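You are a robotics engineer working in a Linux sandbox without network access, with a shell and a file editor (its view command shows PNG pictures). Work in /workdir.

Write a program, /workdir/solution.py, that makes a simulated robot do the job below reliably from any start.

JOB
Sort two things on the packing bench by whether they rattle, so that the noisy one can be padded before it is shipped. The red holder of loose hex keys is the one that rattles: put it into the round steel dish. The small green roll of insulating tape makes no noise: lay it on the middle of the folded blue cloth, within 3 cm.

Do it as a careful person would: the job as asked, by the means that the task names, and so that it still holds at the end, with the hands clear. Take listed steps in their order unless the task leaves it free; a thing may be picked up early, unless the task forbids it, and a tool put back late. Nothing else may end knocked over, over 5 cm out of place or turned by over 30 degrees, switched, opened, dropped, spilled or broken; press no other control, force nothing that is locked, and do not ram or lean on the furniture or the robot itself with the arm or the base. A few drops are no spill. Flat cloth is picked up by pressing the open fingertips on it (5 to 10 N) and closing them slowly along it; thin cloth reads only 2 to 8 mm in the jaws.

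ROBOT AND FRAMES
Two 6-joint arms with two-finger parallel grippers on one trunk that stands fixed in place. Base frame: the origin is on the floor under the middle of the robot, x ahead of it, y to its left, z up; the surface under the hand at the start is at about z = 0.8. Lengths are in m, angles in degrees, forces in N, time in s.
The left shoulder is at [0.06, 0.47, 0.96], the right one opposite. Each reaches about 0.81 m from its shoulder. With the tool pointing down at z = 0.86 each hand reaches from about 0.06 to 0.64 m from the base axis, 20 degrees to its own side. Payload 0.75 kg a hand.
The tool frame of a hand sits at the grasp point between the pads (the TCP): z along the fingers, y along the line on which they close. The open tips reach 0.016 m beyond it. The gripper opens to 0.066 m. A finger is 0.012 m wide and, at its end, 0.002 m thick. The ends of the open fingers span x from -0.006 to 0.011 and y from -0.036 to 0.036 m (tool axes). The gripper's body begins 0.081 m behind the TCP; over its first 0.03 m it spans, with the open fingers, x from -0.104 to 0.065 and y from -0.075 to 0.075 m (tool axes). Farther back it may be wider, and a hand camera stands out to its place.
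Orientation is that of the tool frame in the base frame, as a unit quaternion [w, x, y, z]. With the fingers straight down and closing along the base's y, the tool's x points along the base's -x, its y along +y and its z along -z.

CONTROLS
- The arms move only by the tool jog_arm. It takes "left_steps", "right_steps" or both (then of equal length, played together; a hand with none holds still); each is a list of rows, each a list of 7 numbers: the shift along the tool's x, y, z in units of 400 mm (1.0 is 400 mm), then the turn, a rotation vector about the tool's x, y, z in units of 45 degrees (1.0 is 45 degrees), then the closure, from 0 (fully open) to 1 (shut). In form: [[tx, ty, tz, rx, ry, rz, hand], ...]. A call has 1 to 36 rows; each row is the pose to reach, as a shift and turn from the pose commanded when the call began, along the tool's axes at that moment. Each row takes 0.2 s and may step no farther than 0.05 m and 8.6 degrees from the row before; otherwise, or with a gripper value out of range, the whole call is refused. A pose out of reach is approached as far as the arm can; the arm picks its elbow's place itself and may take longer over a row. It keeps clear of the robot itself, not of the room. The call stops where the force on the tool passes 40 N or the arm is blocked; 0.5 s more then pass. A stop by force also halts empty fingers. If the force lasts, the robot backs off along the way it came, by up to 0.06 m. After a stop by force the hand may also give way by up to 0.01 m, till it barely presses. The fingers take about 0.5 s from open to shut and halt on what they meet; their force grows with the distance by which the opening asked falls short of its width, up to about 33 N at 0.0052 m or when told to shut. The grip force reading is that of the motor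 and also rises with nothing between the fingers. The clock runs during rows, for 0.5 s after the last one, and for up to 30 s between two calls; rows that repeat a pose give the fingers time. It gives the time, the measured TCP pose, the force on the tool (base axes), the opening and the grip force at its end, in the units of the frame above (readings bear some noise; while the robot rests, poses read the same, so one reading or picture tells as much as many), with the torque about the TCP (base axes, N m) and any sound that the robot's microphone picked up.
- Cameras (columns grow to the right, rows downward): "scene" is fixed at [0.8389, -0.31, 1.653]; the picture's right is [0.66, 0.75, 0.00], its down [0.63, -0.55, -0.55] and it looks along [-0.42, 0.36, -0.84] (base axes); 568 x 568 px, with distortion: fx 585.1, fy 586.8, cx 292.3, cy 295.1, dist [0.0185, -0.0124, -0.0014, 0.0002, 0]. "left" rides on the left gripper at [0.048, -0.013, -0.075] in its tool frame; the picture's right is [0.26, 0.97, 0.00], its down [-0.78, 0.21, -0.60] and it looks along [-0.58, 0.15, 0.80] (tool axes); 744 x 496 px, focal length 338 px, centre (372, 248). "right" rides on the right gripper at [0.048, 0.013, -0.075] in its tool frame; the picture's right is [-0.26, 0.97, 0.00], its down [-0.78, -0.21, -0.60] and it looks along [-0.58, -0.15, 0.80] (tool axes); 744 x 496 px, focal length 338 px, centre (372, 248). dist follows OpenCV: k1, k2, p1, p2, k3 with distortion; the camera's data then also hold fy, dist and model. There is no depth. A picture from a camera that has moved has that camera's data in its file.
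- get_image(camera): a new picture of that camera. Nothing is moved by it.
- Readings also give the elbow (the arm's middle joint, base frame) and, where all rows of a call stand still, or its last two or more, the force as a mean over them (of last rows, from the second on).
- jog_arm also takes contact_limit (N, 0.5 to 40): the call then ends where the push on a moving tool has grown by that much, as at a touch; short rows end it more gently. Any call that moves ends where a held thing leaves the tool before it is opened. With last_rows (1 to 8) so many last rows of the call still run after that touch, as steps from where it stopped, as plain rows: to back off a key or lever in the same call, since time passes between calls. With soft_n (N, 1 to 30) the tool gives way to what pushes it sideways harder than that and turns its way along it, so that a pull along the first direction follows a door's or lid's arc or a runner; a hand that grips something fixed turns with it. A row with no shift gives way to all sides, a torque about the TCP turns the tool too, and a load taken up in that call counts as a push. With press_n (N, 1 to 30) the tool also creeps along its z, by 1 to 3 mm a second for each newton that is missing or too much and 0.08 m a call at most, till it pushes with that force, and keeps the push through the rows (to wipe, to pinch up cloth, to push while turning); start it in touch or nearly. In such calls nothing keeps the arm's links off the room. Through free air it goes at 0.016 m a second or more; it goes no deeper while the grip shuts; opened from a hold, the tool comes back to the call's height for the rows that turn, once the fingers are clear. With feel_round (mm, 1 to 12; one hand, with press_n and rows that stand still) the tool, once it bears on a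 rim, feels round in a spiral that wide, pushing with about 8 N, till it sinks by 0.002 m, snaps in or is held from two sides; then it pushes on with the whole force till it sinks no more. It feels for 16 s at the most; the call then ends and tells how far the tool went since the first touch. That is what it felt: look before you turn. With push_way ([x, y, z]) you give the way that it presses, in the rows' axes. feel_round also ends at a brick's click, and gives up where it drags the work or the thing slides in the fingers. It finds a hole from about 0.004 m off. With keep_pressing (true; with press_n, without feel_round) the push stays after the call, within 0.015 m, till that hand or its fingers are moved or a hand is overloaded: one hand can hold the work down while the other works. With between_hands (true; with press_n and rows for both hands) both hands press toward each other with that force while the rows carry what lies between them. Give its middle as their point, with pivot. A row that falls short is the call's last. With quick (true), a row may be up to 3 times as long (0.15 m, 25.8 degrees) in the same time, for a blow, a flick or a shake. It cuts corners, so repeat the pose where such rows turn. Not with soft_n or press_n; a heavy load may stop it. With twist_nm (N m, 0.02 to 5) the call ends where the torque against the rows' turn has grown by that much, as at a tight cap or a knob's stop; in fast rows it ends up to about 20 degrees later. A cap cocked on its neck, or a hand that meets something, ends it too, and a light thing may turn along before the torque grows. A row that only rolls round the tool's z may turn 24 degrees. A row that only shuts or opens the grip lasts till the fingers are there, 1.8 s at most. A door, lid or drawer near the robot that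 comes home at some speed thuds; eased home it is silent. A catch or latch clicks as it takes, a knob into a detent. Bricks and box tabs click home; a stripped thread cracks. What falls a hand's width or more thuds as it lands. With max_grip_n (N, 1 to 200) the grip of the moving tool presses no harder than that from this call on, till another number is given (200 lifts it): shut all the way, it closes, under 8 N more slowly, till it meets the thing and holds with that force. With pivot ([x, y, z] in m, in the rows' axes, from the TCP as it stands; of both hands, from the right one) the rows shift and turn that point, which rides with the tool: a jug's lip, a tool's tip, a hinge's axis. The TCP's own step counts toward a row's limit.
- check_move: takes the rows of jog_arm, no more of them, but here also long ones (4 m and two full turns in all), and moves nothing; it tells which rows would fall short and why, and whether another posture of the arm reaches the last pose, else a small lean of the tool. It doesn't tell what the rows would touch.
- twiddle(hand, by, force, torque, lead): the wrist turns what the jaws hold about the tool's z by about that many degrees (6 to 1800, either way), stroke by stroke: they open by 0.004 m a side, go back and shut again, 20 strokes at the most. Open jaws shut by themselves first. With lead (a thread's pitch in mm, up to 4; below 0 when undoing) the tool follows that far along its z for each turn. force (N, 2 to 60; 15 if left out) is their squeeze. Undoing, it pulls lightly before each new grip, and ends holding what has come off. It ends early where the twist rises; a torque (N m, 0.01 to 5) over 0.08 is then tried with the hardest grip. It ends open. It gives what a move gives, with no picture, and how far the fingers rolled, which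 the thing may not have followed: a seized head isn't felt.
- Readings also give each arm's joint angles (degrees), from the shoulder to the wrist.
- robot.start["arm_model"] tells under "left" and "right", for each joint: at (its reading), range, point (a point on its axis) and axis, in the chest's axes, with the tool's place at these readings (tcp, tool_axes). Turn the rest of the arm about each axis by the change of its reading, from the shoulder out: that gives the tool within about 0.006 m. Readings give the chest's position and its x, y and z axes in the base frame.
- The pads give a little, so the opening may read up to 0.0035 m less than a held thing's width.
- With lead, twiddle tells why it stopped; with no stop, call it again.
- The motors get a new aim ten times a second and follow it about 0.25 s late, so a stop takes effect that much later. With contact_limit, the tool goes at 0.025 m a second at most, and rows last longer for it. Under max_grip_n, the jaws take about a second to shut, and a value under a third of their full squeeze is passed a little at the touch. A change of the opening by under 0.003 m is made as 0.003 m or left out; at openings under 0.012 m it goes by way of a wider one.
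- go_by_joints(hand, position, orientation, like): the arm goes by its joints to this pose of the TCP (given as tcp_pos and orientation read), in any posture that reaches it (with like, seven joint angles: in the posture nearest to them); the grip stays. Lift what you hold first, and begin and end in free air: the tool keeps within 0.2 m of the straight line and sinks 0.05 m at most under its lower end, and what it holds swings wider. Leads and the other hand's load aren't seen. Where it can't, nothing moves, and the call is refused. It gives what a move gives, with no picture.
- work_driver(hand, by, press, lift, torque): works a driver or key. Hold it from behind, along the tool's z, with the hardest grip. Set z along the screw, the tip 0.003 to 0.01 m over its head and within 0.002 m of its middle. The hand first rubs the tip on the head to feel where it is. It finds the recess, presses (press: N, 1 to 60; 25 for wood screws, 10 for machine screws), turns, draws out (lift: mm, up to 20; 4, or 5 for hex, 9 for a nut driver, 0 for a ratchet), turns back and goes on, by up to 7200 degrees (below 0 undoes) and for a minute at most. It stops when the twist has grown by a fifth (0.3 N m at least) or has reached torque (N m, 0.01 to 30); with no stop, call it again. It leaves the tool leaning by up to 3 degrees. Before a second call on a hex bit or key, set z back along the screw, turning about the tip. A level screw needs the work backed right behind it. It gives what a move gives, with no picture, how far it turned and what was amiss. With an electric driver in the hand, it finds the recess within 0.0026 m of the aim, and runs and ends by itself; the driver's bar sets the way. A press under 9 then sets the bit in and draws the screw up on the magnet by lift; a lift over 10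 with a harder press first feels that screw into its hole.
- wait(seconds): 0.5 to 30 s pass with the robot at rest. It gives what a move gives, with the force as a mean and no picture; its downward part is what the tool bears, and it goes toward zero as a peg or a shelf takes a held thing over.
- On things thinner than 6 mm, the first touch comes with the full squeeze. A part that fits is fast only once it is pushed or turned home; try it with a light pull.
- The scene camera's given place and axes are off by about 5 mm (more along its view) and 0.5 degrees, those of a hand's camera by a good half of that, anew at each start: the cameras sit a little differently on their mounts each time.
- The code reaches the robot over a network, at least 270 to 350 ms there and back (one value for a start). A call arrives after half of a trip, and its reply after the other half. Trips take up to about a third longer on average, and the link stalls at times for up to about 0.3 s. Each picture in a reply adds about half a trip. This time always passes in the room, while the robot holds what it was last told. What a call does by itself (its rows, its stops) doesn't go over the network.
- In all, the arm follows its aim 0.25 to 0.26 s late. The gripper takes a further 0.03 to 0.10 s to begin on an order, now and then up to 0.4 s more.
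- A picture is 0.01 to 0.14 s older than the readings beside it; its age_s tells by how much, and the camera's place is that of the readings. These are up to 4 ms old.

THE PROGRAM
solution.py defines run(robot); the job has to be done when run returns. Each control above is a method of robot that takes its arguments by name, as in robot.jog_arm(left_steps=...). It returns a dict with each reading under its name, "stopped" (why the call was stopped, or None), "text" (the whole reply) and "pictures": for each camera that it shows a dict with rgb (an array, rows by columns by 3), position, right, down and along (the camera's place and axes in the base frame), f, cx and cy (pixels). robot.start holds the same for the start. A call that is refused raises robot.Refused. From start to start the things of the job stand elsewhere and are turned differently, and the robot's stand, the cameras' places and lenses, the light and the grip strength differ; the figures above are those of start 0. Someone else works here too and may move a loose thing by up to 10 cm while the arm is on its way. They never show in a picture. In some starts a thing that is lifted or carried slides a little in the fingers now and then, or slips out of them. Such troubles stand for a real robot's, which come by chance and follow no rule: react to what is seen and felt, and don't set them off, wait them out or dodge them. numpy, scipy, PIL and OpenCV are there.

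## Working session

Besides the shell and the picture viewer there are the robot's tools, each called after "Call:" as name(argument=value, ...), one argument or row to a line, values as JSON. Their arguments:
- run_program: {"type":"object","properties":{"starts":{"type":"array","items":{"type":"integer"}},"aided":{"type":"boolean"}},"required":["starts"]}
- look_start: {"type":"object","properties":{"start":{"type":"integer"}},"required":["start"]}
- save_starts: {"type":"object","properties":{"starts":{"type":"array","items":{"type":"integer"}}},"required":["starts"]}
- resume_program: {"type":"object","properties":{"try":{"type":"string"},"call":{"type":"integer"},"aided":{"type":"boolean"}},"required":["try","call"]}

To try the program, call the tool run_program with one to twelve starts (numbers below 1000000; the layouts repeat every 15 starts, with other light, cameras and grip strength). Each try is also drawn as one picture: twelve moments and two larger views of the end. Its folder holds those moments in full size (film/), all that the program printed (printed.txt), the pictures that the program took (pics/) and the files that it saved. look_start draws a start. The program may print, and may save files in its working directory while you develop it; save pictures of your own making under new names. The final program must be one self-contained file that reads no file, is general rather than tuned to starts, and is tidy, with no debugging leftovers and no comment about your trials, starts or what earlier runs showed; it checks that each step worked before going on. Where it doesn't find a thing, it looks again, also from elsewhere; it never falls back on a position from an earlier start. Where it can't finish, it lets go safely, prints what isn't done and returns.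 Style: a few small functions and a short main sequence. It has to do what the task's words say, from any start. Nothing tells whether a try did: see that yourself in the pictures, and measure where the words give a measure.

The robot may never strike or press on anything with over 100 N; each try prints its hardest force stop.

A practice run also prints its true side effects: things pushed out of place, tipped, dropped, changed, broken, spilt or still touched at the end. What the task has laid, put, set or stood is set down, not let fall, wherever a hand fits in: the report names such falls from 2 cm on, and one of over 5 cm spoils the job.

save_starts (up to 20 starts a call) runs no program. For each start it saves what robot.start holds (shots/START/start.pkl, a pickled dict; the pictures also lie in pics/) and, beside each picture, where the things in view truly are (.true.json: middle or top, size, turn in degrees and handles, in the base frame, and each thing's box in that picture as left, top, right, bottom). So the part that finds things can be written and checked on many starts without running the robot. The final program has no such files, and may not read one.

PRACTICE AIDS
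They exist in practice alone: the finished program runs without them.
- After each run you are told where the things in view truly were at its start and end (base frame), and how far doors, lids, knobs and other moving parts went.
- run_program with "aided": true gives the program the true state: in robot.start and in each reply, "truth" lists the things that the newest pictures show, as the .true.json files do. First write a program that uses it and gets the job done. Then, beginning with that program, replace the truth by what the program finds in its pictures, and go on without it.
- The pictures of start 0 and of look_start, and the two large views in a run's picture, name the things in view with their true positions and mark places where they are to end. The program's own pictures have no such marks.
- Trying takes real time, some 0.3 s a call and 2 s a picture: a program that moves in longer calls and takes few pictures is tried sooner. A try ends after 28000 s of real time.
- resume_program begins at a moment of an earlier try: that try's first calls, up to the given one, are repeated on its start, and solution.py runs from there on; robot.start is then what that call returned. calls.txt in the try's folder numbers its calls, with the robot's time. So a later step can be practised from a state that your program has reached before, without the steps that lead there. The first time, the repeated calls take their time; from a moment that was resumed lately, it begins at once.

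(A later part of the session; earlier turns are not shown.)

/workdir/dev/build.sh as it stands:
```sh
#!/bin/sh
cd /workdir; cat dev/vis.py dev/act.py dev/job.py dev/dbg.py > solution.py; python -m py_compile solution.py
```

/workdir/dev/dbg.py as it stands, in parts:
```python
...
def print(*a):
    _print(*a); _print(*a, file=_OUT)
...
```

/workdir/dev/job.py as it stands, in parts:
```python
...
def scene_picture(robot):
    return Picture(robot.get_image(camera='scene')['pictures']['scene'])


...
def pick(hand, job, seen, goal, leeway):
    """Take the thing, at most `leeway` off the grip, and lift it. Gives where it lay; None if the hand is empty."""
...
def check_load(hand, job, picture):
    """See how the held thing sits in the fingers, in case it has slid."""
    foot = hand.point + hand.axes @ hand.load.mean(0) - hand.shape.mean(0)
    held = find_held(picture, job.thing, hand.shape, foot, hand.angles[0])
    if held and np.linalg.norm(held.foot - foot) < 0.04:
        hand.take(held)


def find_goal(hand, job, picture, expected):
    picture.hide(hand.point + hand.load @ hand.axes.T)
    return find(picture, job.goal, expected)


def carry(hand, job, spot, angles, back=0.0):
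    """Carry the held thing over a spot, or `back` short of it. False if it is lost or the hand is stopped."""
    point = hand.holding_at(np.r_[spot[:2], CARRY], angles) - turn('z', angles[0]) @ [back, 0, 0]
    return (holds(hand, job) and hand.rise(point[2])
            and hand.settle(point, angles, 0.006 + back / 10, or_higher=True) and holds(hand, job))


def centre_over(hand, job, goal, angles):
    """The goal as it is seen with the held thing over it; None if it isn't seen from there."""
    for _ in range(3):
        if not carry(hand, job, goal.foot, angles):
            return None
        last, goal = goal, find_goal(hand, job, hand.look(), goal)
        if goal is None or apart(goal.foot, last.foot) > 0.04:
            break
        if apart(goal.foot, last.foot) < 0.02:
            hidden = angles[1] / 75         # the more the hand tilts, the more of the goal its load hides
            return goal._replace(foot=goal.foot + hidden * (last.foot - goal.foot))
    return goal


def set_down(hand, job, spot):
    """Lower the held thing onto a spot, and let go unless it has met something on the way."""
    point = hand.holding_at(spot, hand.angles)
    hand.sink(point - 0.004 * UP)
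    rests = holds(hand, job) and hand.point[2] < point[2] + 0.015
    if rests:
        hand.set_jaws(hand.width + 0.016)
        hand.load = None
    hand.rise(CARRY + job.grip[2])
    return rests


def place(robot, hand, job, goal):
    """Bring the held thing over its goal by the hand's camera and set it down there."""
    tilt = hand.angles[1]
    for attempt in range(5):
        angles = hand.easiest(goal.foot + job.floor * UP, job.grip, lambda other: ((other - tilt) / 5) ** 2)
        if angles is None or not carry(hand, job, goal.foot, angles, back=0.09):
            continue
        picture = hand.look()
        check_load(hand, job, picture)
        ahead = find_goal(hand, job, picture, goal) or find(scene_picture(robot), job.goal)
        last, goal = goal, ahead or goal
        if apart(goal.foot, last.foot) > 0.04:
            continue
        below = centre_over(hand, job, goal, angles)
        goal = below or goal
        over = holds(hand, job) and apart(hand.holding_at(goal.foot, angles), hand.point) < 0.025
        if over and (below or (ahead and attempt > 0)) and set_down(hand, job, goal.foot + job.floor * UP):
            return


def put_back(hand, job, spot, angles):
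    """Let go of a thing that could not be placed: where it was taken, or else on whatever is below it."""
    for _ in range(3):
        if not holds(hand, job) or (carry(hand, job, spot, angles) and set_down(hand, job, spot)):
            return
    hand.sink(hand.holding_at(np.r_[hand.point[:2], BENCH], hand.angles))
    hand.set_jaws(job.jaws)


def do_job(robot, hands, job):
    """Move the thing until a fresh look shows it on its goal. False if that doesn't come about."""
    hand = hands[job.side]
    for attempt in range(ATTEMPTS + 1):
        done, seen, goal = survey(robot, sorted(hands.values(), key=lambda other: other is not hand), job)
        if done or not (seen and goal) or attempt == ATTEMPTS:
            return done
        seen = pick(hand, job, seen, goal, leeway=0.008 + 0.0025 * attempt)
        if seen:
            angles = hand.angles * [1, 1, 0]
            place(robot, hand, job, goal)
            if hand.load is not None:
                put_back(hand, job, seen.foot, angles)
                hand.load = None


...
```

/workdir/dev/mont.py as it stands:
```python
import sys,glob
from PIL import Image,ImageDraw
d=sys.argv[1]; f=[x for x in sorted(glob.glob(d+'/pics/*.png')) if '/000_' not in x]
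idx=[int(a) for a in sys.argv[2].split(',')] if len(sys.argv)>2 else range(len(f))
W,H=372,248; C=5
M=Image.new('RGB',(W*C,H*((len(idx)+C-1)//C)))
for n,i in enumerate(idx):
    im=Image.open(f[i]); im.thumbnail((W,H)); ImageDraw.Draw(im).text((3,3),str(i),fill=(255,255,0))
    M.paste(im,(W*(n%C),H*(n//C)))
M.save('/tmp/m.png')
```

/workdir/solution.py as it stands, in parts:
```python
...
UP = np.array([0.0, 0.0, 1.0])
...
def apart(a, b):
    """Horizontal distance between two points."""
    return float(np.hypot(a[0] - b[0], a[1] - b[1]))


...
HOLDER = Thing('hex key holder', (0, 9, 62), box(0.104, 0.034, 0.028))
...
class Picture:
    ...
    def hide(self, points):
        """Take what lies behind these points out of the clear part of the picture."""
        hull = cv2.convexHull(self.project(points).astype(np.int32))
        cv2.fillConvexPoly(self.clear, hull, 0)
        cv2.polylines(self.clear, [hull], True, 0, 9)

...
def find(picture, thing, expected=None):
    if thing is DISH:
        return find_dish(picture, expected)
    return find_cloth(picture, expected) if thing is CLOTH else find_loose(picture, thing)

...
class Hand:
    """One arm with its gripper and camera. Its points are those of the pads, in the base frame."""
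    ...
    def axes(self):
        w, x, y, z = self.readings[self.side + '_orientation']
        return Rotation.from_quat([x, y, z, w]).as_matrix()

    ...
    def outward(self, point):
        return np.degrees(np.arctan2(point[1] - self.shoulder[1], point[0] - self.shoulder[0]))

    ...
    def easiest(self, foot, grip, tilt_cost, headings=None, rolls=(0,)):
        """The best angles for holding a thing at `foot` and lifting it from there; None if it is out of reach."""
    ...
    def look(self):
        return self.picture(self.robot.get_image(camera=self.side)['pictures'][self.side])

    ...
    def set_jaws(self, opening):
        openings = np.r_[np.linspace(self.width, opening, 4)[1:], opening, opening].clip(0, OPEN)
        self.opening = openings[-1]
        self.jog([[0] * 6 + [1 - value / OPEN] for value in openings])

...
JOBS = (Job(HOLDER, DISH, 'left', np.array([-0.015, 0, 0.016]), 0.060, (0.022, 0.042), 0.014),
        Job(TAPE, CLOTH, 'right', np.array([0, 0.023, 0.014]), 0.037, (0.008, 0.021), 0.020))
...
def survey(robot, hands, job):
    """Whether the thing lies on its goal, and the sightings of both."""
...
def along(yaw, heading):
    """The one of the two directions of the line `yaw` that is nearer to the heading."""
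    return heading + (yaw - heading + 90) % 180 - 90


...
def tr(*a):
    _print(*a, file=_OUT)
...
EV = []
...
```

```bash
cd /workdir && sed -n '100,150p' runs/010_start21/trace.txt | grep -v TEXT | grep -A14 line_up | cut -c1-150; cat > dev/t_est.py <<'EOF'
import re,glob,sys,numpy as np
np.set_printoptions(suppress=True,precision=0)
def v(s): return np.array([float(x) for x in s.split(',')])[:2]
R={'dish':[], 'cloth':[]}
for f in sorted(sum([glob.glob(a+'/trace.txt') for a in sys.argv[1:]],[])):
    T={}; cam=None; st={}
    for l in open(f):
        m=re.match(r'  pic \d+ (\w+)',l)
        if m:
            cam=m[1]; T={k:v(x)*1000 for k,x in re.findall(r'(hex |insu|stee|fold)\[([^\]]*)\]',l)}; continue
        m=re.search(r"find \('(steel dish|blue cloth)', \(\[([^\]]*)\]",l)
        if m:
            k='dish' if 'dish' in m[1] else 'cloth'; g=T.get('stee' if k=='dish' else 'fold')
            if 'picked' not in st: st={'k':k,'sg':v(m[2]),'tg':g}
            elif cam!='scene': st['back' if st.pop('isback',0) else 'hover']=v(m[2])
        if re.search(r"find \('.*None",l): st.pop('isback',0)
        m=re.search(r"find_thing \(\[([^\]]*)\]",l)
        if m and 'k' in st and 'picked' not in st:
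            t=T.get('hex ' if st['k']=='dish' else 'insu')
            if t is None: continue
            st['es' if cam=='scene' else 'eh']=v(m[1])-t
        if 'pick True' in l: st['picked']=1
        if 'put_back' in l: st={}
        m=re.search(r"find_held \(\(\[([^\]]*)\]",l)
        if m and 'k' in st:
            t=T.get('hex ' if st['k']=='dish' else 'insu'); st['isback']=1
            if t is not None: st['e']=v(m[1])-t
        if 'set_down True' in l:
            if all(k in st and st[k] is not None for k in ('e','es','eh','tg')):
                t=st['tg']+st['e']; n=np.full(2,np.nan)
                row=[st['sg']-t, st['sg']+st['eh']-st['es']-t, st.get('back',n)-t, st.get('hover',n)-t]
                R[st['k']].append(row); print(f[5:-10],st['k'],*row)
            st={}
for k,r in R.items():
    r=np.array(r); a=np.nanmean(r[:,[1,3]],1); b=np.nanmean(r[:,1:],1)
    r=np.concatenate([r,a[:,None],b[:,None]],1); d=np.linalg.norm(r,axis=2)
    print(k,'scene, scene+delta, back, hover, avg(sd,hover), avg(all): rms',np.sqrt(np.nanmean(d**2,0)).round(1).tolist(),'max',np.nanmax(d,0),'mean',np.nanmean(r,0).round().tolist())
EOF
python dev/t_est.py 'runs/009*' 'runs/010*'
```

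```text
     line_up ([501, 188, 802], 21, [-0.3, -0.1], 0.2, 0.75, '')
181 l d12 at [481 180 845] err [2 0 1] [22 18  0] q [ 84 -19  56  72] F [ 1 -1  6] w60.1 
182 l d11 at [482 180 835] err [-1 -1  1] [22 18  0] q [ 85 -20  54  73] F [ 2 -2  5] w60.1 
184 l d7 at [483 181 830] err [-1 -1  2] [22 18  0] q [ 85 -20  54  73] F [-5  0 10] w59.7 
186 l d2 at [483 181 830] err [ 0  0 -2] [22 18  0] q [ 85 -20  53  73] F [-7  4  8] w59.7 
   jaws [0] 0.0356 31.2 [485. 182. 829.] 
190 l d67 at [481 186 867] err [ -4   3 -29] [21 16  3] q [ 81 -18  63  69] F [  0   0 -11] w35.6 
193 l d29 at [480 186 896] err [-1  1  0] [21 16  3] q [ 79 -17  67  67] F [  1  -1 -11] w35.6 
     pick True
194 l d11 at [479 186 908] err [-1  0  1] [21 16  3] q [ 78 -17  68  67] F [  1  -2 -12] w35.6 
198 l d6 at [475 184 913] err [ 2 -1  5] [-35  18   0] q [91  0 50  0] F [ 15 -12  -3] w35.6 
  pic 18 left call 92 hex [0.488, 0.178, 0.901]147.0 stee[0.574, 0.122, 0.821]22.0 insu[0.532, -0.061, 0.809]0.0 fold[0.481, -0.335, 0.81]110.0
     find_held (([489, 174, 886], -35, [-0.8, -2.0], 0.2, 0.54, ''), 'exp', array([489., 174., 886.]))
     find ('steel dish', None, [0.09, 0.08, 1.11])
  pic 19 scene call 93 hex [0.488, 0.178, 0.901]147.0 stee[0.574, 0.122, 0.821]22.0 insu[0.532, -0.061, 0.809]0.0 fold[0.481, -0.335, 0.81]110.0
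009_start12 dish [ 4. 15.] [-2. -2.] [-7.  6.] [ 8. 11.]
009_start12 dish [ 8. 14.] [-4. -6.] [-8.  7.] [ 6. 11.]
009_start12 dish [ 6. 15.] [-3. -6.] [-8.  7.] [-1. 10.]
009_start12 cloth [ 2. 15.] [ 3. -2.] [2. 1.] [0. 5.]
009_start19 dish [-3. -7.] [8. 8.] [ 0. -5.] [ 3. -1.]
009_start19 cloth [-8. -7.] [4. 3.] [-5. -4.] [1. 5.]
009_start2 cloth [ 0. -5.] [-5.  6.] [nan nan] [ 9. -1.]
009_start25 dish [-3. 16.] [-2.  5.] [ 0. -3.] [6. 4.]
009_start25 cloth [-6. 15.] [2. 0.] [-1.  7.] [-7.  0.]
009_start5 dish [0. 4.] [2. 3.] [nan nan] [0. 2.]
009_start5 cloth [-4.  9.] [-4.  3.] [-5. 12.] [  3. -10.]
009_start6 dish [-5. 11.] [8. 0.] [nan nan] [7. 8.]
009_start6 cloth [-11.   7.] [-1. -1.] [-2. -4.] [-8. -2.]
009_start8 dish [0. 6.] [3. 2.] [nan nan] [-4. -4.]
009_start8 cloth [-5.  5.] [-2.  4.] [-3. -1.] [10. -3.]
009_start9 dish [1. 5.] [ 4. -2.] [nan nan] [0. 7.]
009_start9 cloth [0. 9.] [ 4. -3.] [-2. -4.] [-2. -5.]
010_start12 dish [ 5. 16.] [-1. -1.] [-8.  8.] [ 4. 10.]
010_start12 cloth [ 2. 15.] [ 3. -2.] [1. 1.] [0. 5.]
010_start15 dish [3. 9.] [0. 0.] [nan nan] [ 0. -1.]
010_start15 cloth [-1.  6.] [-3. -2.] [-2. -2.] [-7. -4.]
010_start16 dish [-1.  0.] [1. 2.] [-11.  12.] [1. 7.]
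010_start16 cloth [ 0. 11.] [2. 0.] [-2.  2.] [ 1. -9.]
010_start17 dish [4. 6.] [0. 0.] [-6.  5.] [3. 4.]
010_start17 cloth [ 4. -8.] [-3.  3.] [ 1. -7.] [10. -1.]
010_start18 dish [18. 13.] [2. 0.] [nan nan] [ 2. -3.]
010_start18 cloth [12.  3.] [-1.  0.] [-1. -4.] [-2. -1.]
010_start2 dish [1. 5.] [0. 2.] [nan nan] [-1.  8.]
010_start2 cloth [ 0. -5.] [-5.  6.] [nan nan] [ 8. -2.]
010_start21 dish [-13.   6.] [2. 3.] [nan nan] [4. 9.]
010_start21 cloth [-16.   2.] [-2. -1.] [-2. -4.] [-2.  0.]
010_start22 dish [-5. -7.] [ 2. -6.] [-4.  6.] [-5. -2.]
010_start22 cloth [-5.  3.] [ 1. -8.] [nan nan] [-6.  0.]
010_start23 dish [-6. -2.] [0. 2.] [nan nan] [0. 1.]
010_start23 cloth [-5. -5.] [0. 5.] [-5.  0.] [ 8. -2.]
010_start24 dish [-6.  6.] [ 6. -1.] [nan nan] [4. 9.]
010_start24 cloth [-13.  11.] [ 0. -4.] [nan nan] [-15.  -8.]
010_start26 dish [ 4. 15.] [6. 5.] [2. 8.] [ 7. 15.]
010_start26 cloth [-16.  11.] [-3.  1.] [-3. -6.] [6. 1.]
010_start27 dish [ 3. -1.] [-2. -8.] [nan nan] [7. 8.]
010_start27 cloth [-1.  4.] [ 1. -1.] [-4. -4.] [0. 7.]
dish scene, scene+delta, back, hover, avg(sd,hover), avg(all): rms [11.7, 5.4, 9.6, 8.7, 5.1, 5.0] max [22. 11. 16. 17. 12. 11.] mean [[1.0, 7.0], [1.0, 0.0], [-5.0, 5.0], [2.0, 5.0], [2.0, 3.0], [1.0, 3.0]]
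cloth scene, scene+delta, back, hover, avg(sd,hover), avg(all): rms [11.6, 4.5, 5.7, 8.1, 4.1, 3.5] max [19.  8. 13. 17. 10. 10.] mean [[-4.0, 5.0], [-0.0, 0.0], [-2.0, -1.0], [0.0, -1.0], [-0.0, -0.0], [-1.0, -1.0]]
```

```bash
cd /workdir && python - <<'EOF'
p='dev/job.py'; s=open(p).read()
a=s.index('def find_goal'); b=s.index('def carry')
s=s[:a]+s[b:]
a=s.index('def centre_over'); b=s.index('def set_down')
s=s[:a]+s[b:]
a=s.index('def place'); b=s.index('def put_back')
s=s[:a]+'''def find_goal(robot, hand, job, picture, expected, offset):
    """The goal in the hand's picture, or else in a new picture of the scene camera, which is off by `offset`."""
    picture.hide(hand.point + hand.load @ hand.axes.T)
    seen = find(picture, job.goal, expected)
    if seen:
        return seen
    seen = find(scene_picture(robot), job.goal)
    return seen and seen._replace(foot=seen.foot + offset)


def place(robot, hand, job, goal, offset):
    """Look at the goal from short of it and from over it, and set the held thing down where the looks agree."""
    tilt, feet = hand.angles[1], [goal.foot + offset]
    for attempt in range(5):
        goal = goal._replace(foot=np.median(feet, 0))
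        angles = hand.easiest(goal.foot + job.floor * UP, job.grip, lambda other: ((other - tilt) / 5) ** 2)
        for back in (0.09, 0):
            if angles is None or not carry(hand, job, np.median(feet, 0), angles, back):
                break
            picture = hand.look()
            if back:
                check_load(hand, job, picture)
            seen = find_goal(robot, hand, job, picture, goal, offset)
            if seen and apart(seen.foot, goal.foot) > 0.035:
                goal, feet = seen, [seen.foot]
                break
            feet += [seen.foot] if seen else []
        else:
            confirmed = len(feet) > 1 and (seen or attempt > 0)
            if confirmed and set_down(hand, job, np.median(feet, 0) + job.floor * UP):
                return


'''+s[b:]
s=s.replace('''        seen = pick(hand, job, seen, goal, leeway=0.008 + 0.0025 * attempt)
        if seen:
            angles = hand.angles * [1, 1, 0]
            place(robot, hand, job, goal)
            if hand.load is not None:
                put_back(hand, job, seen.foot, angles)
''','''        taken = pick(hand, job, seen, goal, leeway=0.008 + 0.0025 * attempt)
        if taken:
            angles, offset = hand.angles * [1, 1, 0], (taken.foot - seen.foot) * [1, 1, 0]
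            place(robot, hand, job, goal, offset * (np.linalg.norm(offset) < 0.03))    # more means it was moved
            if hand.load is not None:
                put_back(hand, job, taken.foot, angles)
''')
open(p,'w').write(s)
EOF
cat > dev/inject.py <<'EOF'

# ---- practice only: let the thing fall at a chosen distance short of its goal
_place = place
DROPS = {}
def place(robot, hand, job, goal, offset):
    rng = np.random.default_rng(int(robot.start['pictures']['scene']['rgb'][::37, ::41].sum()) + len(job.side))
    if job.side in WHICH and job.side not in DROPS:
        DROPS[job.side] = 1
        tilt = hand.angles[1]
        angles = hand.easiest(goal.foot + job.floor * UP, job.grip, lambda other: ((other - tilt) / 5) ** 2)
        back = rng.uniform(*WHICH[job.side])
        angles[0] += rng.uniform(-35, 35)
        carry(hand, job, goal.foot + offset + np.r_[rng.uniform(-0.02, 0.02, 2), 0], angles, back)
        hand.set_jaws(hand.width + 0.012); hand.set_jaws(0)
        EV.append('DROP%d' % (back * 1000)); tr('DROP')
        return
    return _place(robot, hand, job, goal, offset)
EOF
sh dev/build.sh; cat dev/inject.py >> solution.py; echo "WHICH = {'left': (0.03, 0.12), 'right': (0.04, 0.12)}" >> solution.py
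```

```text
(no output)
```

Call:
run_program(
  starts=[15,16,17,18,19,21,23,24],
  aided=true,
)

```text
start 15: the program ran to its end; ended at 304 s after 147 calls; force stops 0; side effects: none; picture: runs/011_start15/film.png
truly, at the start (base frame, m): hex key set middle [0.375, 0.106, 0.814], turned -51.0 degrees; steel parts dish middle [0.565, 0.213, 0.821], turned -47.0 degrees; insulating tape middle [0.334, -0.113, 0.809], turned 151.0 degrees; folded cleaning cloth middle [0.564, -0.161, 0.81], turned 175.0 degrees
truly, at the end (base frame, m): hex key set middle [0.567, 0.213, 0.828], turned -26.0 degrees; steel parts dish middle [0.565, 0.213, 0.821], turned -47.0 degrees; insulating tape middle [0.561, -0.165, 0.83], turned 74.0 degrees; folded cleaning cloth middle [0.563, -0.164, 0.81], turned 175.0 degrees
truly, parts that move: tare key slides from 0 (shut) to 2 (open) mm: -0 at the start, -0 to -0 on the way, -0 at the end
S grip6 grip6 lined picked DROP74 PUTBACK S grip6 lined picked down S+ S grip18 lined picked DROP119 PUTBACK S grip18 lined picked down S+ S+ S+ | pics 24 calls 147 t 300.6

start 16: the program ran to its end; ended at 290 s after 139 calls; force stops 0; side effects: none; picture: runs/011_start16/film.png
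truly, at the start (base frame, m): hex key set middle [0.353, 0.154, 0.814], turned 135.0 degrees; steel parts dish middle [0.597, 0.078, 0.821], turned 138.0 degrees; insulating tape middle [0.257, -0.053, 0.809], turned 160.0 degrees; folded cleaning cloth middle [0.363, -0.236, 0.81], turned 180.0 degrees; tare key middle [0.645, -0.375, 0.85], slid to -0.0 (shut 0.0, open 0.002)
truly, at the end (base frame, m): hex key set middle [0.596, 0.082, 0.828], turned 146.0 degrees; steel parts dish middle [0.597, 0.08, 0.821], turned 140.0 degrees; insulating tape middle [0.359, -0.24, 0.83], turned 138.0 degrees; folded cleaning cloth middle [0.361, -0.238, 0.81], turned 180.0 degrees; tare key middle [0.645, -0.375, 0.85], slid to -0.0 (shut 0.0, open 0.002); shipping label middle [0.54, -0.64, 0.801], turned -85.0 degrees
truly, parts that move: tare key slides from 0 (shut) to 2 (open) mm: -0 at the start, -0 to -0 on the way, -0 at the end
S grip24 lined picked DROP95 PUTBACK S grip27 grip27 lined picked down S+ S grip0 lined picked DROP64 PUTBACK S grip0 lined picked down S+ S+ S+ | pics 22 calls 139 t 285.7

start 17: the program ran to its end; ended at 868 s after 433 calls; force stops 0; side effects: none; picture: runs/011_start17/film.png
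truly, at the start (base frame, m): hex key set middle [0.399, 0.179, 0.814], turned 131.0 degrees; steel parts dish middle [0.613, 0.207, 0.821], turned -151.0 degrees; insulating tape middle [0.271, -0.017, 0.809], turned 113.0 degrees; folded cleaning cloth middle [0.382, -0.21, 0.81], turned -171.0 degrees
truly, at the end (base frame, m): hex key set middle [0.579, 0.194, 0.845], turned 176.0 degrees; steel parts dish middle [0.613, 0.209, 0.821], turned -149.0 degrees; insulating tape middle [0.389, -0.215, 0.83], turned 94.0 degrees; folded cleaning cloth middle [0.383, -0.21, 0.81], turned -171.0 degrees; pen middle [0.53, 0.5, 0.805], turned -96.0 degrees; marker pen middle [0.6, 0.48, 0.809], turned -82.0 degrees; tare key middle [0.645, -0.375, 0.85], slid to -0.0 (shut 0.0, open 0.002); shipping label middle [0.54, -0.64, 0.801], turned -85.0 degrees
truly, parts that move: tare key slides from 0 (shut) to 2 (open) mm: -0 at the start, -0 to -0 on the way, -0 at the end
Not done: the hex key holder is not seen in its place, the steel dish.
S grip18 lined picked DROP41 PUTBACK S grip18 grip18 grip27 grip18 grip24 grip18 grip24 LOST NOPICK S grip18 grip18 grip18 grip27 grip18 grip24 LOST NOPICK S grip18 grip18 grip18 grip24 grip18 grip24 grip18 LOST NOPICK S grip18 grip18 grip24 grip18 grip21 grip18 grip24 LOST NOPICK S grip18 grip18 grip27 grip18 grip24 LOST NOPICK S S grip0 lined picked DROP89 PUTBACK S grip0 lined picked down S+ S grip18 grip18 grip27 grip18 grip24 grip18 grip24 LOST NOPICK S grip18 grip18 grip18 LOST NOPICK S grip18 grip18 grip27 grip18 LOST NOPICK S grip18 grip18 grip24 grip18 LOST NOPICK S grip18 grip18 grip27 grip18 grip24 grip18 LOST NOPICK S grip18 grip18 grip24 grip18 grip24 grip18 grip24 LOST NOPICK S S+ | pics 137 calls 433 t 864.8

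start 18: the program ran to its end; ended at 310 s after 151 calls; force stops 0; side effects: none; picture: runs/011_start18/film.png
truly, at the start (base frame, m): hex key set middle [0.34, 0.128, 0.814], turned -151.0 degrees; steel parts dish middle [0.522, 0.142, 0.821], turned 62.0 degrees; insulating tape middle [0.472, -0.059, 0.809], turned 155.0 degrees; folded cleaning cloth middle [0.415, -0.219, 0.81], turned 170.0 degrees
truly, at the end (base frame, m): hex key set middle [0.528, 0.136, 0.828], turned 142.0 degrees; steel parts dish middle [0.525, 0.139, 0.821], turned 61.0 degrees; insulating tape middle [0.412, -0.222, 0.83], turned 171.0 degrees; folded cleaning cloth middle [0.412, -0.22, 0.81], turned 171.0 degrees
truly, parts that move: tare key slides from 0 (shut) to 2 (open) mm: -0 at the start, -0 to -0 on the way, -0 at the end
S grip9 LOST NOPICK S grip9 lined picked DROP67 PUTBACK S grip9 lined picked down S+ S grip15 lined picked DROP71 PUTBACK S grip0 lined picked down S+ S+ S+ | pics 27 calls 151 t 307.4

start 19: the program ran to its end; ended at 414 s after 199 calls; force stops 0; side effects: none; picture: runs/011_start19/film.png
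truly, at the start (base frame, m): hex key set middle [0.442, 0.153, 0.814], turned 89.0 degrees; steel parts dish middle [0.688, 0.132, 0.821], turned -103.0 degrees; insulating tape middle [0.323, 0.055, 0.809], turned -111.0 degrees; folded cleaning cloth middle [0.544, -0.085, 0.81], turned -21.0 degrees
truly, at the end (base frame, m): hex key set middle [0.692, 0.126, 0.828], turned 151.0 degrees; steel parts dish middle [0.689, 0.13, 0.821], turned -105.0 degrees; insulating tape middle [0.533, -0.083, 0.83], turned -152.0 degrees; folded cleaning cloth middle [0.536, -0.088, 0.81], turned -21.0 degrees; pen middle [0.58, 0.55, 0.805], turned -96.0 degrees; shipping label middle [0.59, -0.59, 0.801], turned -85.0 degrees
truly, parts that move: tare key slides from 0 (shut) to 2 (open) mm: -0 at the start, -0 to -0 on the way, -0 at the end
S grip39 lined SLIP NOPICK S grip39 grip39 lined picked DROP109 PUTBACK S grip39 lined SLIP NOPICK S grip39 lined picked down S+ S grip21 lined picked DROP110 PUTBACK S grip21 lined picked down S+ S+ S+ | pics 30 calls 199 t 410.6

start 21: the program ran to its end; ended at 405 s after 209 calls; force stops 0; side effects: none; picture: runs/011_start21/film.png
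truly, at the start (base frame, m): hex key set middle [0.399, 0.158, 0.814], turned -147.0 degrees; steel parts dish middle [0.572, 0.123, 0.821], turned 22.0 degrees; insulating tape middle [0.532, -0.061, 0.809], turned 0.0 degrees; folded cleaning cloth middle [0.481, -0.335, 0.81], turned 110.0 degrees; tare key middle [0.695, -0.325, 0.85], slid to -0.0 (shut 0.0, open 0.002)
truly, at the end (base frame, m): hex key set middle [0.579, 0.127, 0.828], turned 148.0 degrees; steel parts dish middle [0.575, 0.125, 0.821], turned 26.0 degrees; insulating tape middle [0.488, -0.333, 0.83], turned -56.0 degrees; folded cleaning cloth middle [0.491, -0.331, 0.81], turned 110.0 degrees; shipping label middle [0.59, -0.59, 0.801], turned -85.0 degrees
truly, parts that move: tare key slides from 0 (shut) to 2 (open) mm: -0 at the start, -0 to -0 on the way, -0 at the end
S grip15 lined picked DROP69 PUTBACK S grip15 lined picked down S+ S grip21 lined picked DROP106 PUTBACK S grip0 lined NOPICK S grip0 lined NOPICK S grip0 lined picked down S+ S+ S+ | pics 35 calls 209 t 399.5

start 23: the program ran to its end; ended at 400 s after 204 calls; force stops 0; side effects: none; picture: runs/011_start23/film.png
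truly, at the start (base frame, m): hex key set middle [0.326, 0.253, 0.814], turned 159.0 degrees; steel parts dish middle [0.512, 0.21, 0.821], turned -161.0 degrees; insulating tape middle [0.348, -0.015, 0.809], turned -109.0 degrees; folded cleaning cloth middle [0.51, -0.118, 0.81], turned -18.0 degrees; tare key middle [0.695, -0.275, 0.85], slid to -0.0 (shut 0.0, open 0.002)
truly, at the end (base frame, m): hex key set middle [0.518, 0.208, 0.828], turned 148.0 degrees; steel parts dish middle [0.512, 0.21, 0.821], turned -161.0 degrees; insulating tape middle [0.51, -0.12, 0.83], turned -144.0 degrees; folded cleaning cloth middle [0.509, -0.119, 0.81], turned -18.0 degrees; shipping label middle [0.59, -0.54, 0.801], turned -85.0 degrees
truly, parts that move: tare key slides from 0 (shut) to 2 (open) mm: -0 at the start, -0 to -0 on the way, -0 at the end
S grip0 lined picked DROP42 PUTBACK S grip0 grip0 grip0 grip0 grip0 grip0 grip0 grip0 LOST NOPICK S grip0 grip0 grip0 grip0 grip0 grip0 grip0 LOST NOPICK S grip0 grip0 lined picked down S+ S grip9 lined picked DROP88 PUTBACK S grip12 lined picked down S+ S+ S+ | pics 46 calls 204 t 392.7

start 24: the program ran to its end; ended at 289 s after 143 calls; force stops 0; side effects: none; picture: runs/011_start24/film.png
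truly, at the start (base frame, m): hex key set middle [0.315, 0.213, 0.814], turned -57.0 degrees; steel parts dish middle [0.557, 0.274, 0.821], turned 24.0 degrees; insulating tape middle [0.325, -0.01, 0.809], turned 5.0 degrees; folded cleaning cloth middle [0.38, -0.222, 0.81], turned 104.0 degrees
truly, at the end (base frame, m): hex key set middle [0.56, 0.277, 0.828], turned -17.0 degrees; steel parts dish middle [0.557, 0.274, 0.821], turned 24.0 degrees; insulating tape middle [0.379, -0.226, 0.83], turned -40.0 degrees; folded cleaning cloth middle [0.381, -0.222, 0.81], turned 104.0 degrees; shipping label middle [0.59, -0.59, 0.801], turned -85.0 degrees
truly, parts that move: tare key slides from 0 (shut) to 2 (open) mm: -0 at the start, -0 to -0 on the way, -0 at the end
S grip0 lined picked DROP114 PUTBACK S grip0 lined picked down S+ S grip0 lined picked DROP90 PUTBACK S grip0 lined picked down S+ S+ S+ | pics 25 calls 143 t 285.6
```

```bash
cd /workdir && cp -r runs/011_start17 /tmp/lean17 && sh dev/build.sh && cat >> solution.py <<'EOF'

def _run(robot):
    global choose_grip
    readings = dict(robot.start)
    hands = {side: Hand(robot, readings, side) for side in ('left', 'right')}
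    for n in range(12):
        job = JOBS[0] if n not in (0, 5) else JOBS[1]
        hand = hands[job.side]
        want = 39 if n % 2 else 0
        def choose_grip(hand, job, seen, goal):
            h = [along(seen.yaw, hand.outward(seen.foot))] if job.thing is HOLDER else None
            return hand.easiest(seen.foot, job.grip, lambda t: ((t - want) / 3) ** 2, h, (0, -6, 6))
        done, seen, goal = survey(robot, list(hands.values()), job)
        if done or not seen: break
        taken = pick(hand, job, seen, goal, 0.008)
        EV.append('%s-tilt%d' % (job.side[0], hand.angles[1]))
        if taken:
            angles = hand.angles
            carry(hand, job, taken.foot + [-0.02, 0.08 * hand.sign, 0], angles)
            put_back(hand, job, taken.foot, angles)
            hand.load = None
        EV.append('\n')
EOF
```

```text
(no output)
```

Call:
run_program(
  starts=[19,17,25],
  aided=true,
)

```text
start 19: the program ran to its end; ended at 930 s after 446 calls; force stops 0; side effects: none; picture: runs/012_start19/film.png
truly, at the start (base frame, m): hex key set middle [0.442, 0.153, 0.814], turned 89.0 degrees; steel parts dish middle [0.688, 0.132, 0.821], turned -103.0 degrees; insulating tape middle [0.323, 0.055, 0.809], turned -111.0 degrees; folded cleaning cloth middle [0.544, -0.085, 0.81], turned -21.0 degrees
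truly, at the end (base frame, m): hex key set middle [0.446, 0.157, 0.814], turned 88.0 degrees; steel parts dish middle [0.688, 0.132, 0.821], turned -103.0 degrees; insulating tape middle [0.319, 0.053, 0.809], turned -114.0 degrees; folded cleaning cloth middle [0.544, -0.085, 0.81], turned -21.0 degrees; pen middle [0.58, 0.55, 0.805], turned -96.0 degrees; marker pen middle [0.65, 0.53, 0.809], turned -82.0 degrees; shipping label middle [0.59, -0.59, 0.801], turned -85.0 degrees
truly, parts that move: tare key slides from 0 (shut) to 2 (open) mm: -0 at the start, -0 to -0 on the way, -0 at the end
S lined picked r-tilt0 down PUTBACK 
 S lined SLIP NOPICK l-tilt37 
 S lined picked l-tilt-1 down PUTBACK 
 S lined picked l-tilt37 down PUTBACK 
 S lined picked l-tilt-1 down PUTBACK 
 S lined picked r-tilt36 down PUTBACK 
 S lined picked l-tilt-1 down PUTBACK 
 S lined SLIP NOPICK l-tilt37 
 S lined picked l-tilt-1 down PUTBACK 
 S lined picked l-tilt37 down PUTBACK 
 S lined picked l-tilt-1 down PUTBACK 
 S lined picked l-tilt37 down PUTBACK 
 | pics 47 calls 446 t 929.7

start 17: the program ran to its end; ended at 1018 s after 500 calls; force stops 0; side effects: none; picture: runs/012_start17/film.png
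truly, at the start (base frame, m): hex key set middle [0.399, 0.179, 0.814], turned 131.0 degrees; steel parts dish middle [0.613, 0.207, 0.821], turned -151.0 degrees; insulating tape middle [0.271, -0.017, 0.809], turned 113.0 degrees; folded cleaning cloth middle [0.382, -0.21, 0.81], turned -171.0 degrees
truly, at the end (base frame, m): hex key set middle [0.404, 0.178, 0.814], turned 125.0 degrees; steel parts dish middle [0.613, 0.207, 0.821], turned -151.0 degrees; insulating tape middle [0.275, -0.08, 0.809], turned 109.0 degrees; folded cleaning cloth middle [0.382, -0.21, 0.81], turned -171.0 degrees; pen middle [0.53, 0.5, 0.805], turned -96.0 degrees; marker pen middle [0.6, 0.48, 0.809], turned -82.0 degrees; tare key middle [0.645, -0.375, 0.85], slid to -0.0 (shut 0.0, open 0.002); shipping label middle [0.54, -0.64, 0.801], turned -85.0 degrees
truly, parts that move: tare key slides from 0 (shut) to 2 (open) mm: -0 at the start, -0 to -0 on the way, -0 at the end
S lined picked r-tilt0 down PUTBACK 
 S lined picked l-tilt33 down PUTBACK 
 S lined picked l-tilt0 down PUTBACK 
 S lined picked l-tilt33 down PUTBACK 
 S lined picked l-tilt-2 down PUTBACK 
 S lined picked r-tilt37 down PUTBACK 
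 S lined picked l-tilt-2 down PUTBACK 
 S lined picked l-tilt36 down PUTBACK 
 S lined picked l-tilt-1 down PUTBACK 
 S lined picked l-tilt36 down PUTBACK 
 S lined picked l-tilt-1 down PUTBACK 
 S lined picked l-tilt36 down PUTBACK 
 | pics 40 calls 500 t 1018.1

start 25: the program ran to its end; ended at 972 s after 469 calls; force stops 0; side effects: none; picture: runs/012_start25/film.png
truly, at the start (base frame, m): hex key set middle [0.312, 0.187, 0.814], turned 120.0 degrees; steel parts dish middle [0.737, 0.216, 0.821], turned -174.0 degrees; insulating tape middle [0.529, 0.013, 0.809], turned -169.0 degrees; folded cleaning cloth middle [0.485, -0.174, 0.81], turned 76.0 degrees
truly, at the end (base frame, m): hex key set middle [0.284, 0.207, 0.814], turned 122.0 degrees; steel parts dish middle [0.737, 0.216, 0.821], turned -174.0 degrees; insulating tape middle [0.522, 0.008, 0.809], turned -167.0 degrees; folded cleaning cloth middle [0.485, -0.174, 0.81], turned 76.0 degrees; shipping label middle [0.59, -0.54, 0.801], turned -85.0 degrees
truly, parts that move: tare key slides from 0 (shut) to 2 (open) mm: -0 at the start, -0 to -0 on the way, -0 at the end
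S lined picked r-tilt22 down PUTBACK 
 S lined SLIP NOPICK l-tilt33 
 S lined picked l-tilt0 down PUTBACK 
 S lined picked l-tilt36 down PUTBACK 
 S lined SLIP NOPICK l-tilt-1 
 S lined picked r-tilt36 down PUTBACK 
 S lined SLIP NOPICK l-tilt-1 
 S lined picked l-tilt28 down PUTBACK 
 S lined picked l-tilt0 down PUTBACK 
 S lined picked l-tilt31 down PUTBACK 
 S lined picked l-tilt0 down PUTBACK 
 S lined picked l-tilt30 down PUTBACK 
 | pics 48 calls 469 t 971.5
```

```bash
cd /workdir && grep -A46 "^DROP" runs/011_start17/trace.txt | head -48 | grep "pic\|find\|grip" | cut -c1-150; python dev/mont.py runs/011_start17 3,4,5,6,7; python - <<'EOF'
from PIL import Image
import glob
m=Image.open('/tmp/m.png')
f=[x for x in sorted(glob.glob('/workdir/runs/011_start17/pics/*.png')) if '/000_' not in x]
M=Image.new('RGB',(1488,992))
for n,i in enumerate((3,4,5,6)):
    im=Image.open(f[i]); im.thumbnail((744,496)); M.paste(im,(744*(n%2),496*(n//2)))
M.save('/tmp/m.png')
EOF
```

```text
  pic 3 scene call 25 hex [0.579, 0.194, 0.845]176.0 stee[0.613, 0.209, 0.821]-149.0 insu[0.271, -0.017, 0.809]113.0 fold[0.382, -0.21, 0.81]-171.0
     find ('steel dish', ([617, 209, 800], 0, [-0.0, 0.0], 0.0, 0.85, ''), [1.05, 0.85, 1.23])
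     find_thing ([580, 211, 814], -15, [-0.0, -0.0], 1.4, 1.0, '')
     choose_grip [-14.61671919  18.           0.        ]
  pic 4 left call 28 hex [0.579, 0.194, 0.845]176.0 stee[0.613, 0.209, 0.821]-149.0 insu[0.271, -0.017, 0.809]113.0 fold[0.382, -0.21, 0.81]-171.0
     find_thing ([604, 197, 859], -5, [2.0, -19.5], 1.9, 0.67, '')
  pic 5 left call 30 hex [0.579, 0.194, 0.845]176.0 stee[0.613, 0.209, 0.821]-149.0 insu[0.271, -0.017, 0.809]113.0 fold[0.382, -0.21, 0.81]-171.0
     find_thing ([622, 200, 853], 176, [2.1, -18.8], 1.7, 0.65, '')
  pic 6 left call 32 hex [0.579, 0.194, 0.845]176.0 stee[0.613, 0.209, 0.821]-149.0 insu[0.271, -0.017, 0.809]113.0 fold[0.382, -0.21, 0.81]-171.0
     find_thing ([566, 195, 855], -2, [0.5, -9.2], 2.3, 0.38, 'SIDE')
     choose_grip [-1.71436208 18.          0.        ]
  pic 7 left call 35 hex [0.579, 0.194, 0.845]176.0 stee[0.613, 0.209, 0.821]-149.0 insu[0.271, -0.017, 0.809]113.0 fold[0.382, -0.21, 0.81]-171.0
     find_thing ([617, 200, 868], 176, [2.5, -19.1], 2.1, 0.6, '')
     choose_grip [-4.31509327 27.          0.        ]
  pic 8 left call 37 hex [0.579, 0.194, 0.845]176.0 stee[0.613, 0.209, 0.821]-149.0 insu[0.271, -0.017, 0.809]113.0 fold[0.382, -0.21, 0.81]-171.0
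     find_thing ([575, 211, 822], 174, [6.2, 0.2], 0.5, 0.42, '')
     choose_grip [-6.16240182 18.          0.        ]
  pic 9 left call 39 hex [0.579, 0.194, 0.845]176.0 stee[0.613, 0.209, 0.821]-149.0 insu[0.271, -0.017, 0.809]113.0 fold[0.382, -0.21, 0.81]-171.0
     find_thing ([610, 198, 862], 176, [2.2, -19.9], 2.0, 0.73, '')
     choose_grip [-4.36762899 24.          0.        ]
  pic 10 left call 41 hex [0.579, 0.194, 0.845]176.0 stee[0.613, 0.209, 0.821]-149.0 insu[0.271, -0.017, 0.809]113.0 fold[0.382, -0.21, 0.81]-171.0
     find_thing ([573, 213, 823], 174, [6.9, 0.4], 0.4, 0.42, '')
     choose_grip [-6.31208177 18.          0.        ]
  pic 11 left call 43 hex [0.579, 0.194, 0.845]176.0 stee[0.613, 0.209, 0.821]-149.0 insu[0.271, -0.017, 0.809]113.0 fold[0.382, -0.21, 0.81]-171.0
     find_thing ([605, 197, 862], 175, [1.9, -19.8], 2.0, 0.73, '')
     choose_grip [-4.51666338 24.          0.        ]
  pic 12 left call 45 hex [0.579, 0.194, 0.845]176.0 stee[0.613, 0.209, 0.821]-149.0 insu[0.271, -0.017, 0.809]113.0 fold[0.382, -0.21, 0.81]-171.0
     find_thing ([618, 198, 862], 176, [1.4, -20.8], 2.0, 0.65, '')
```

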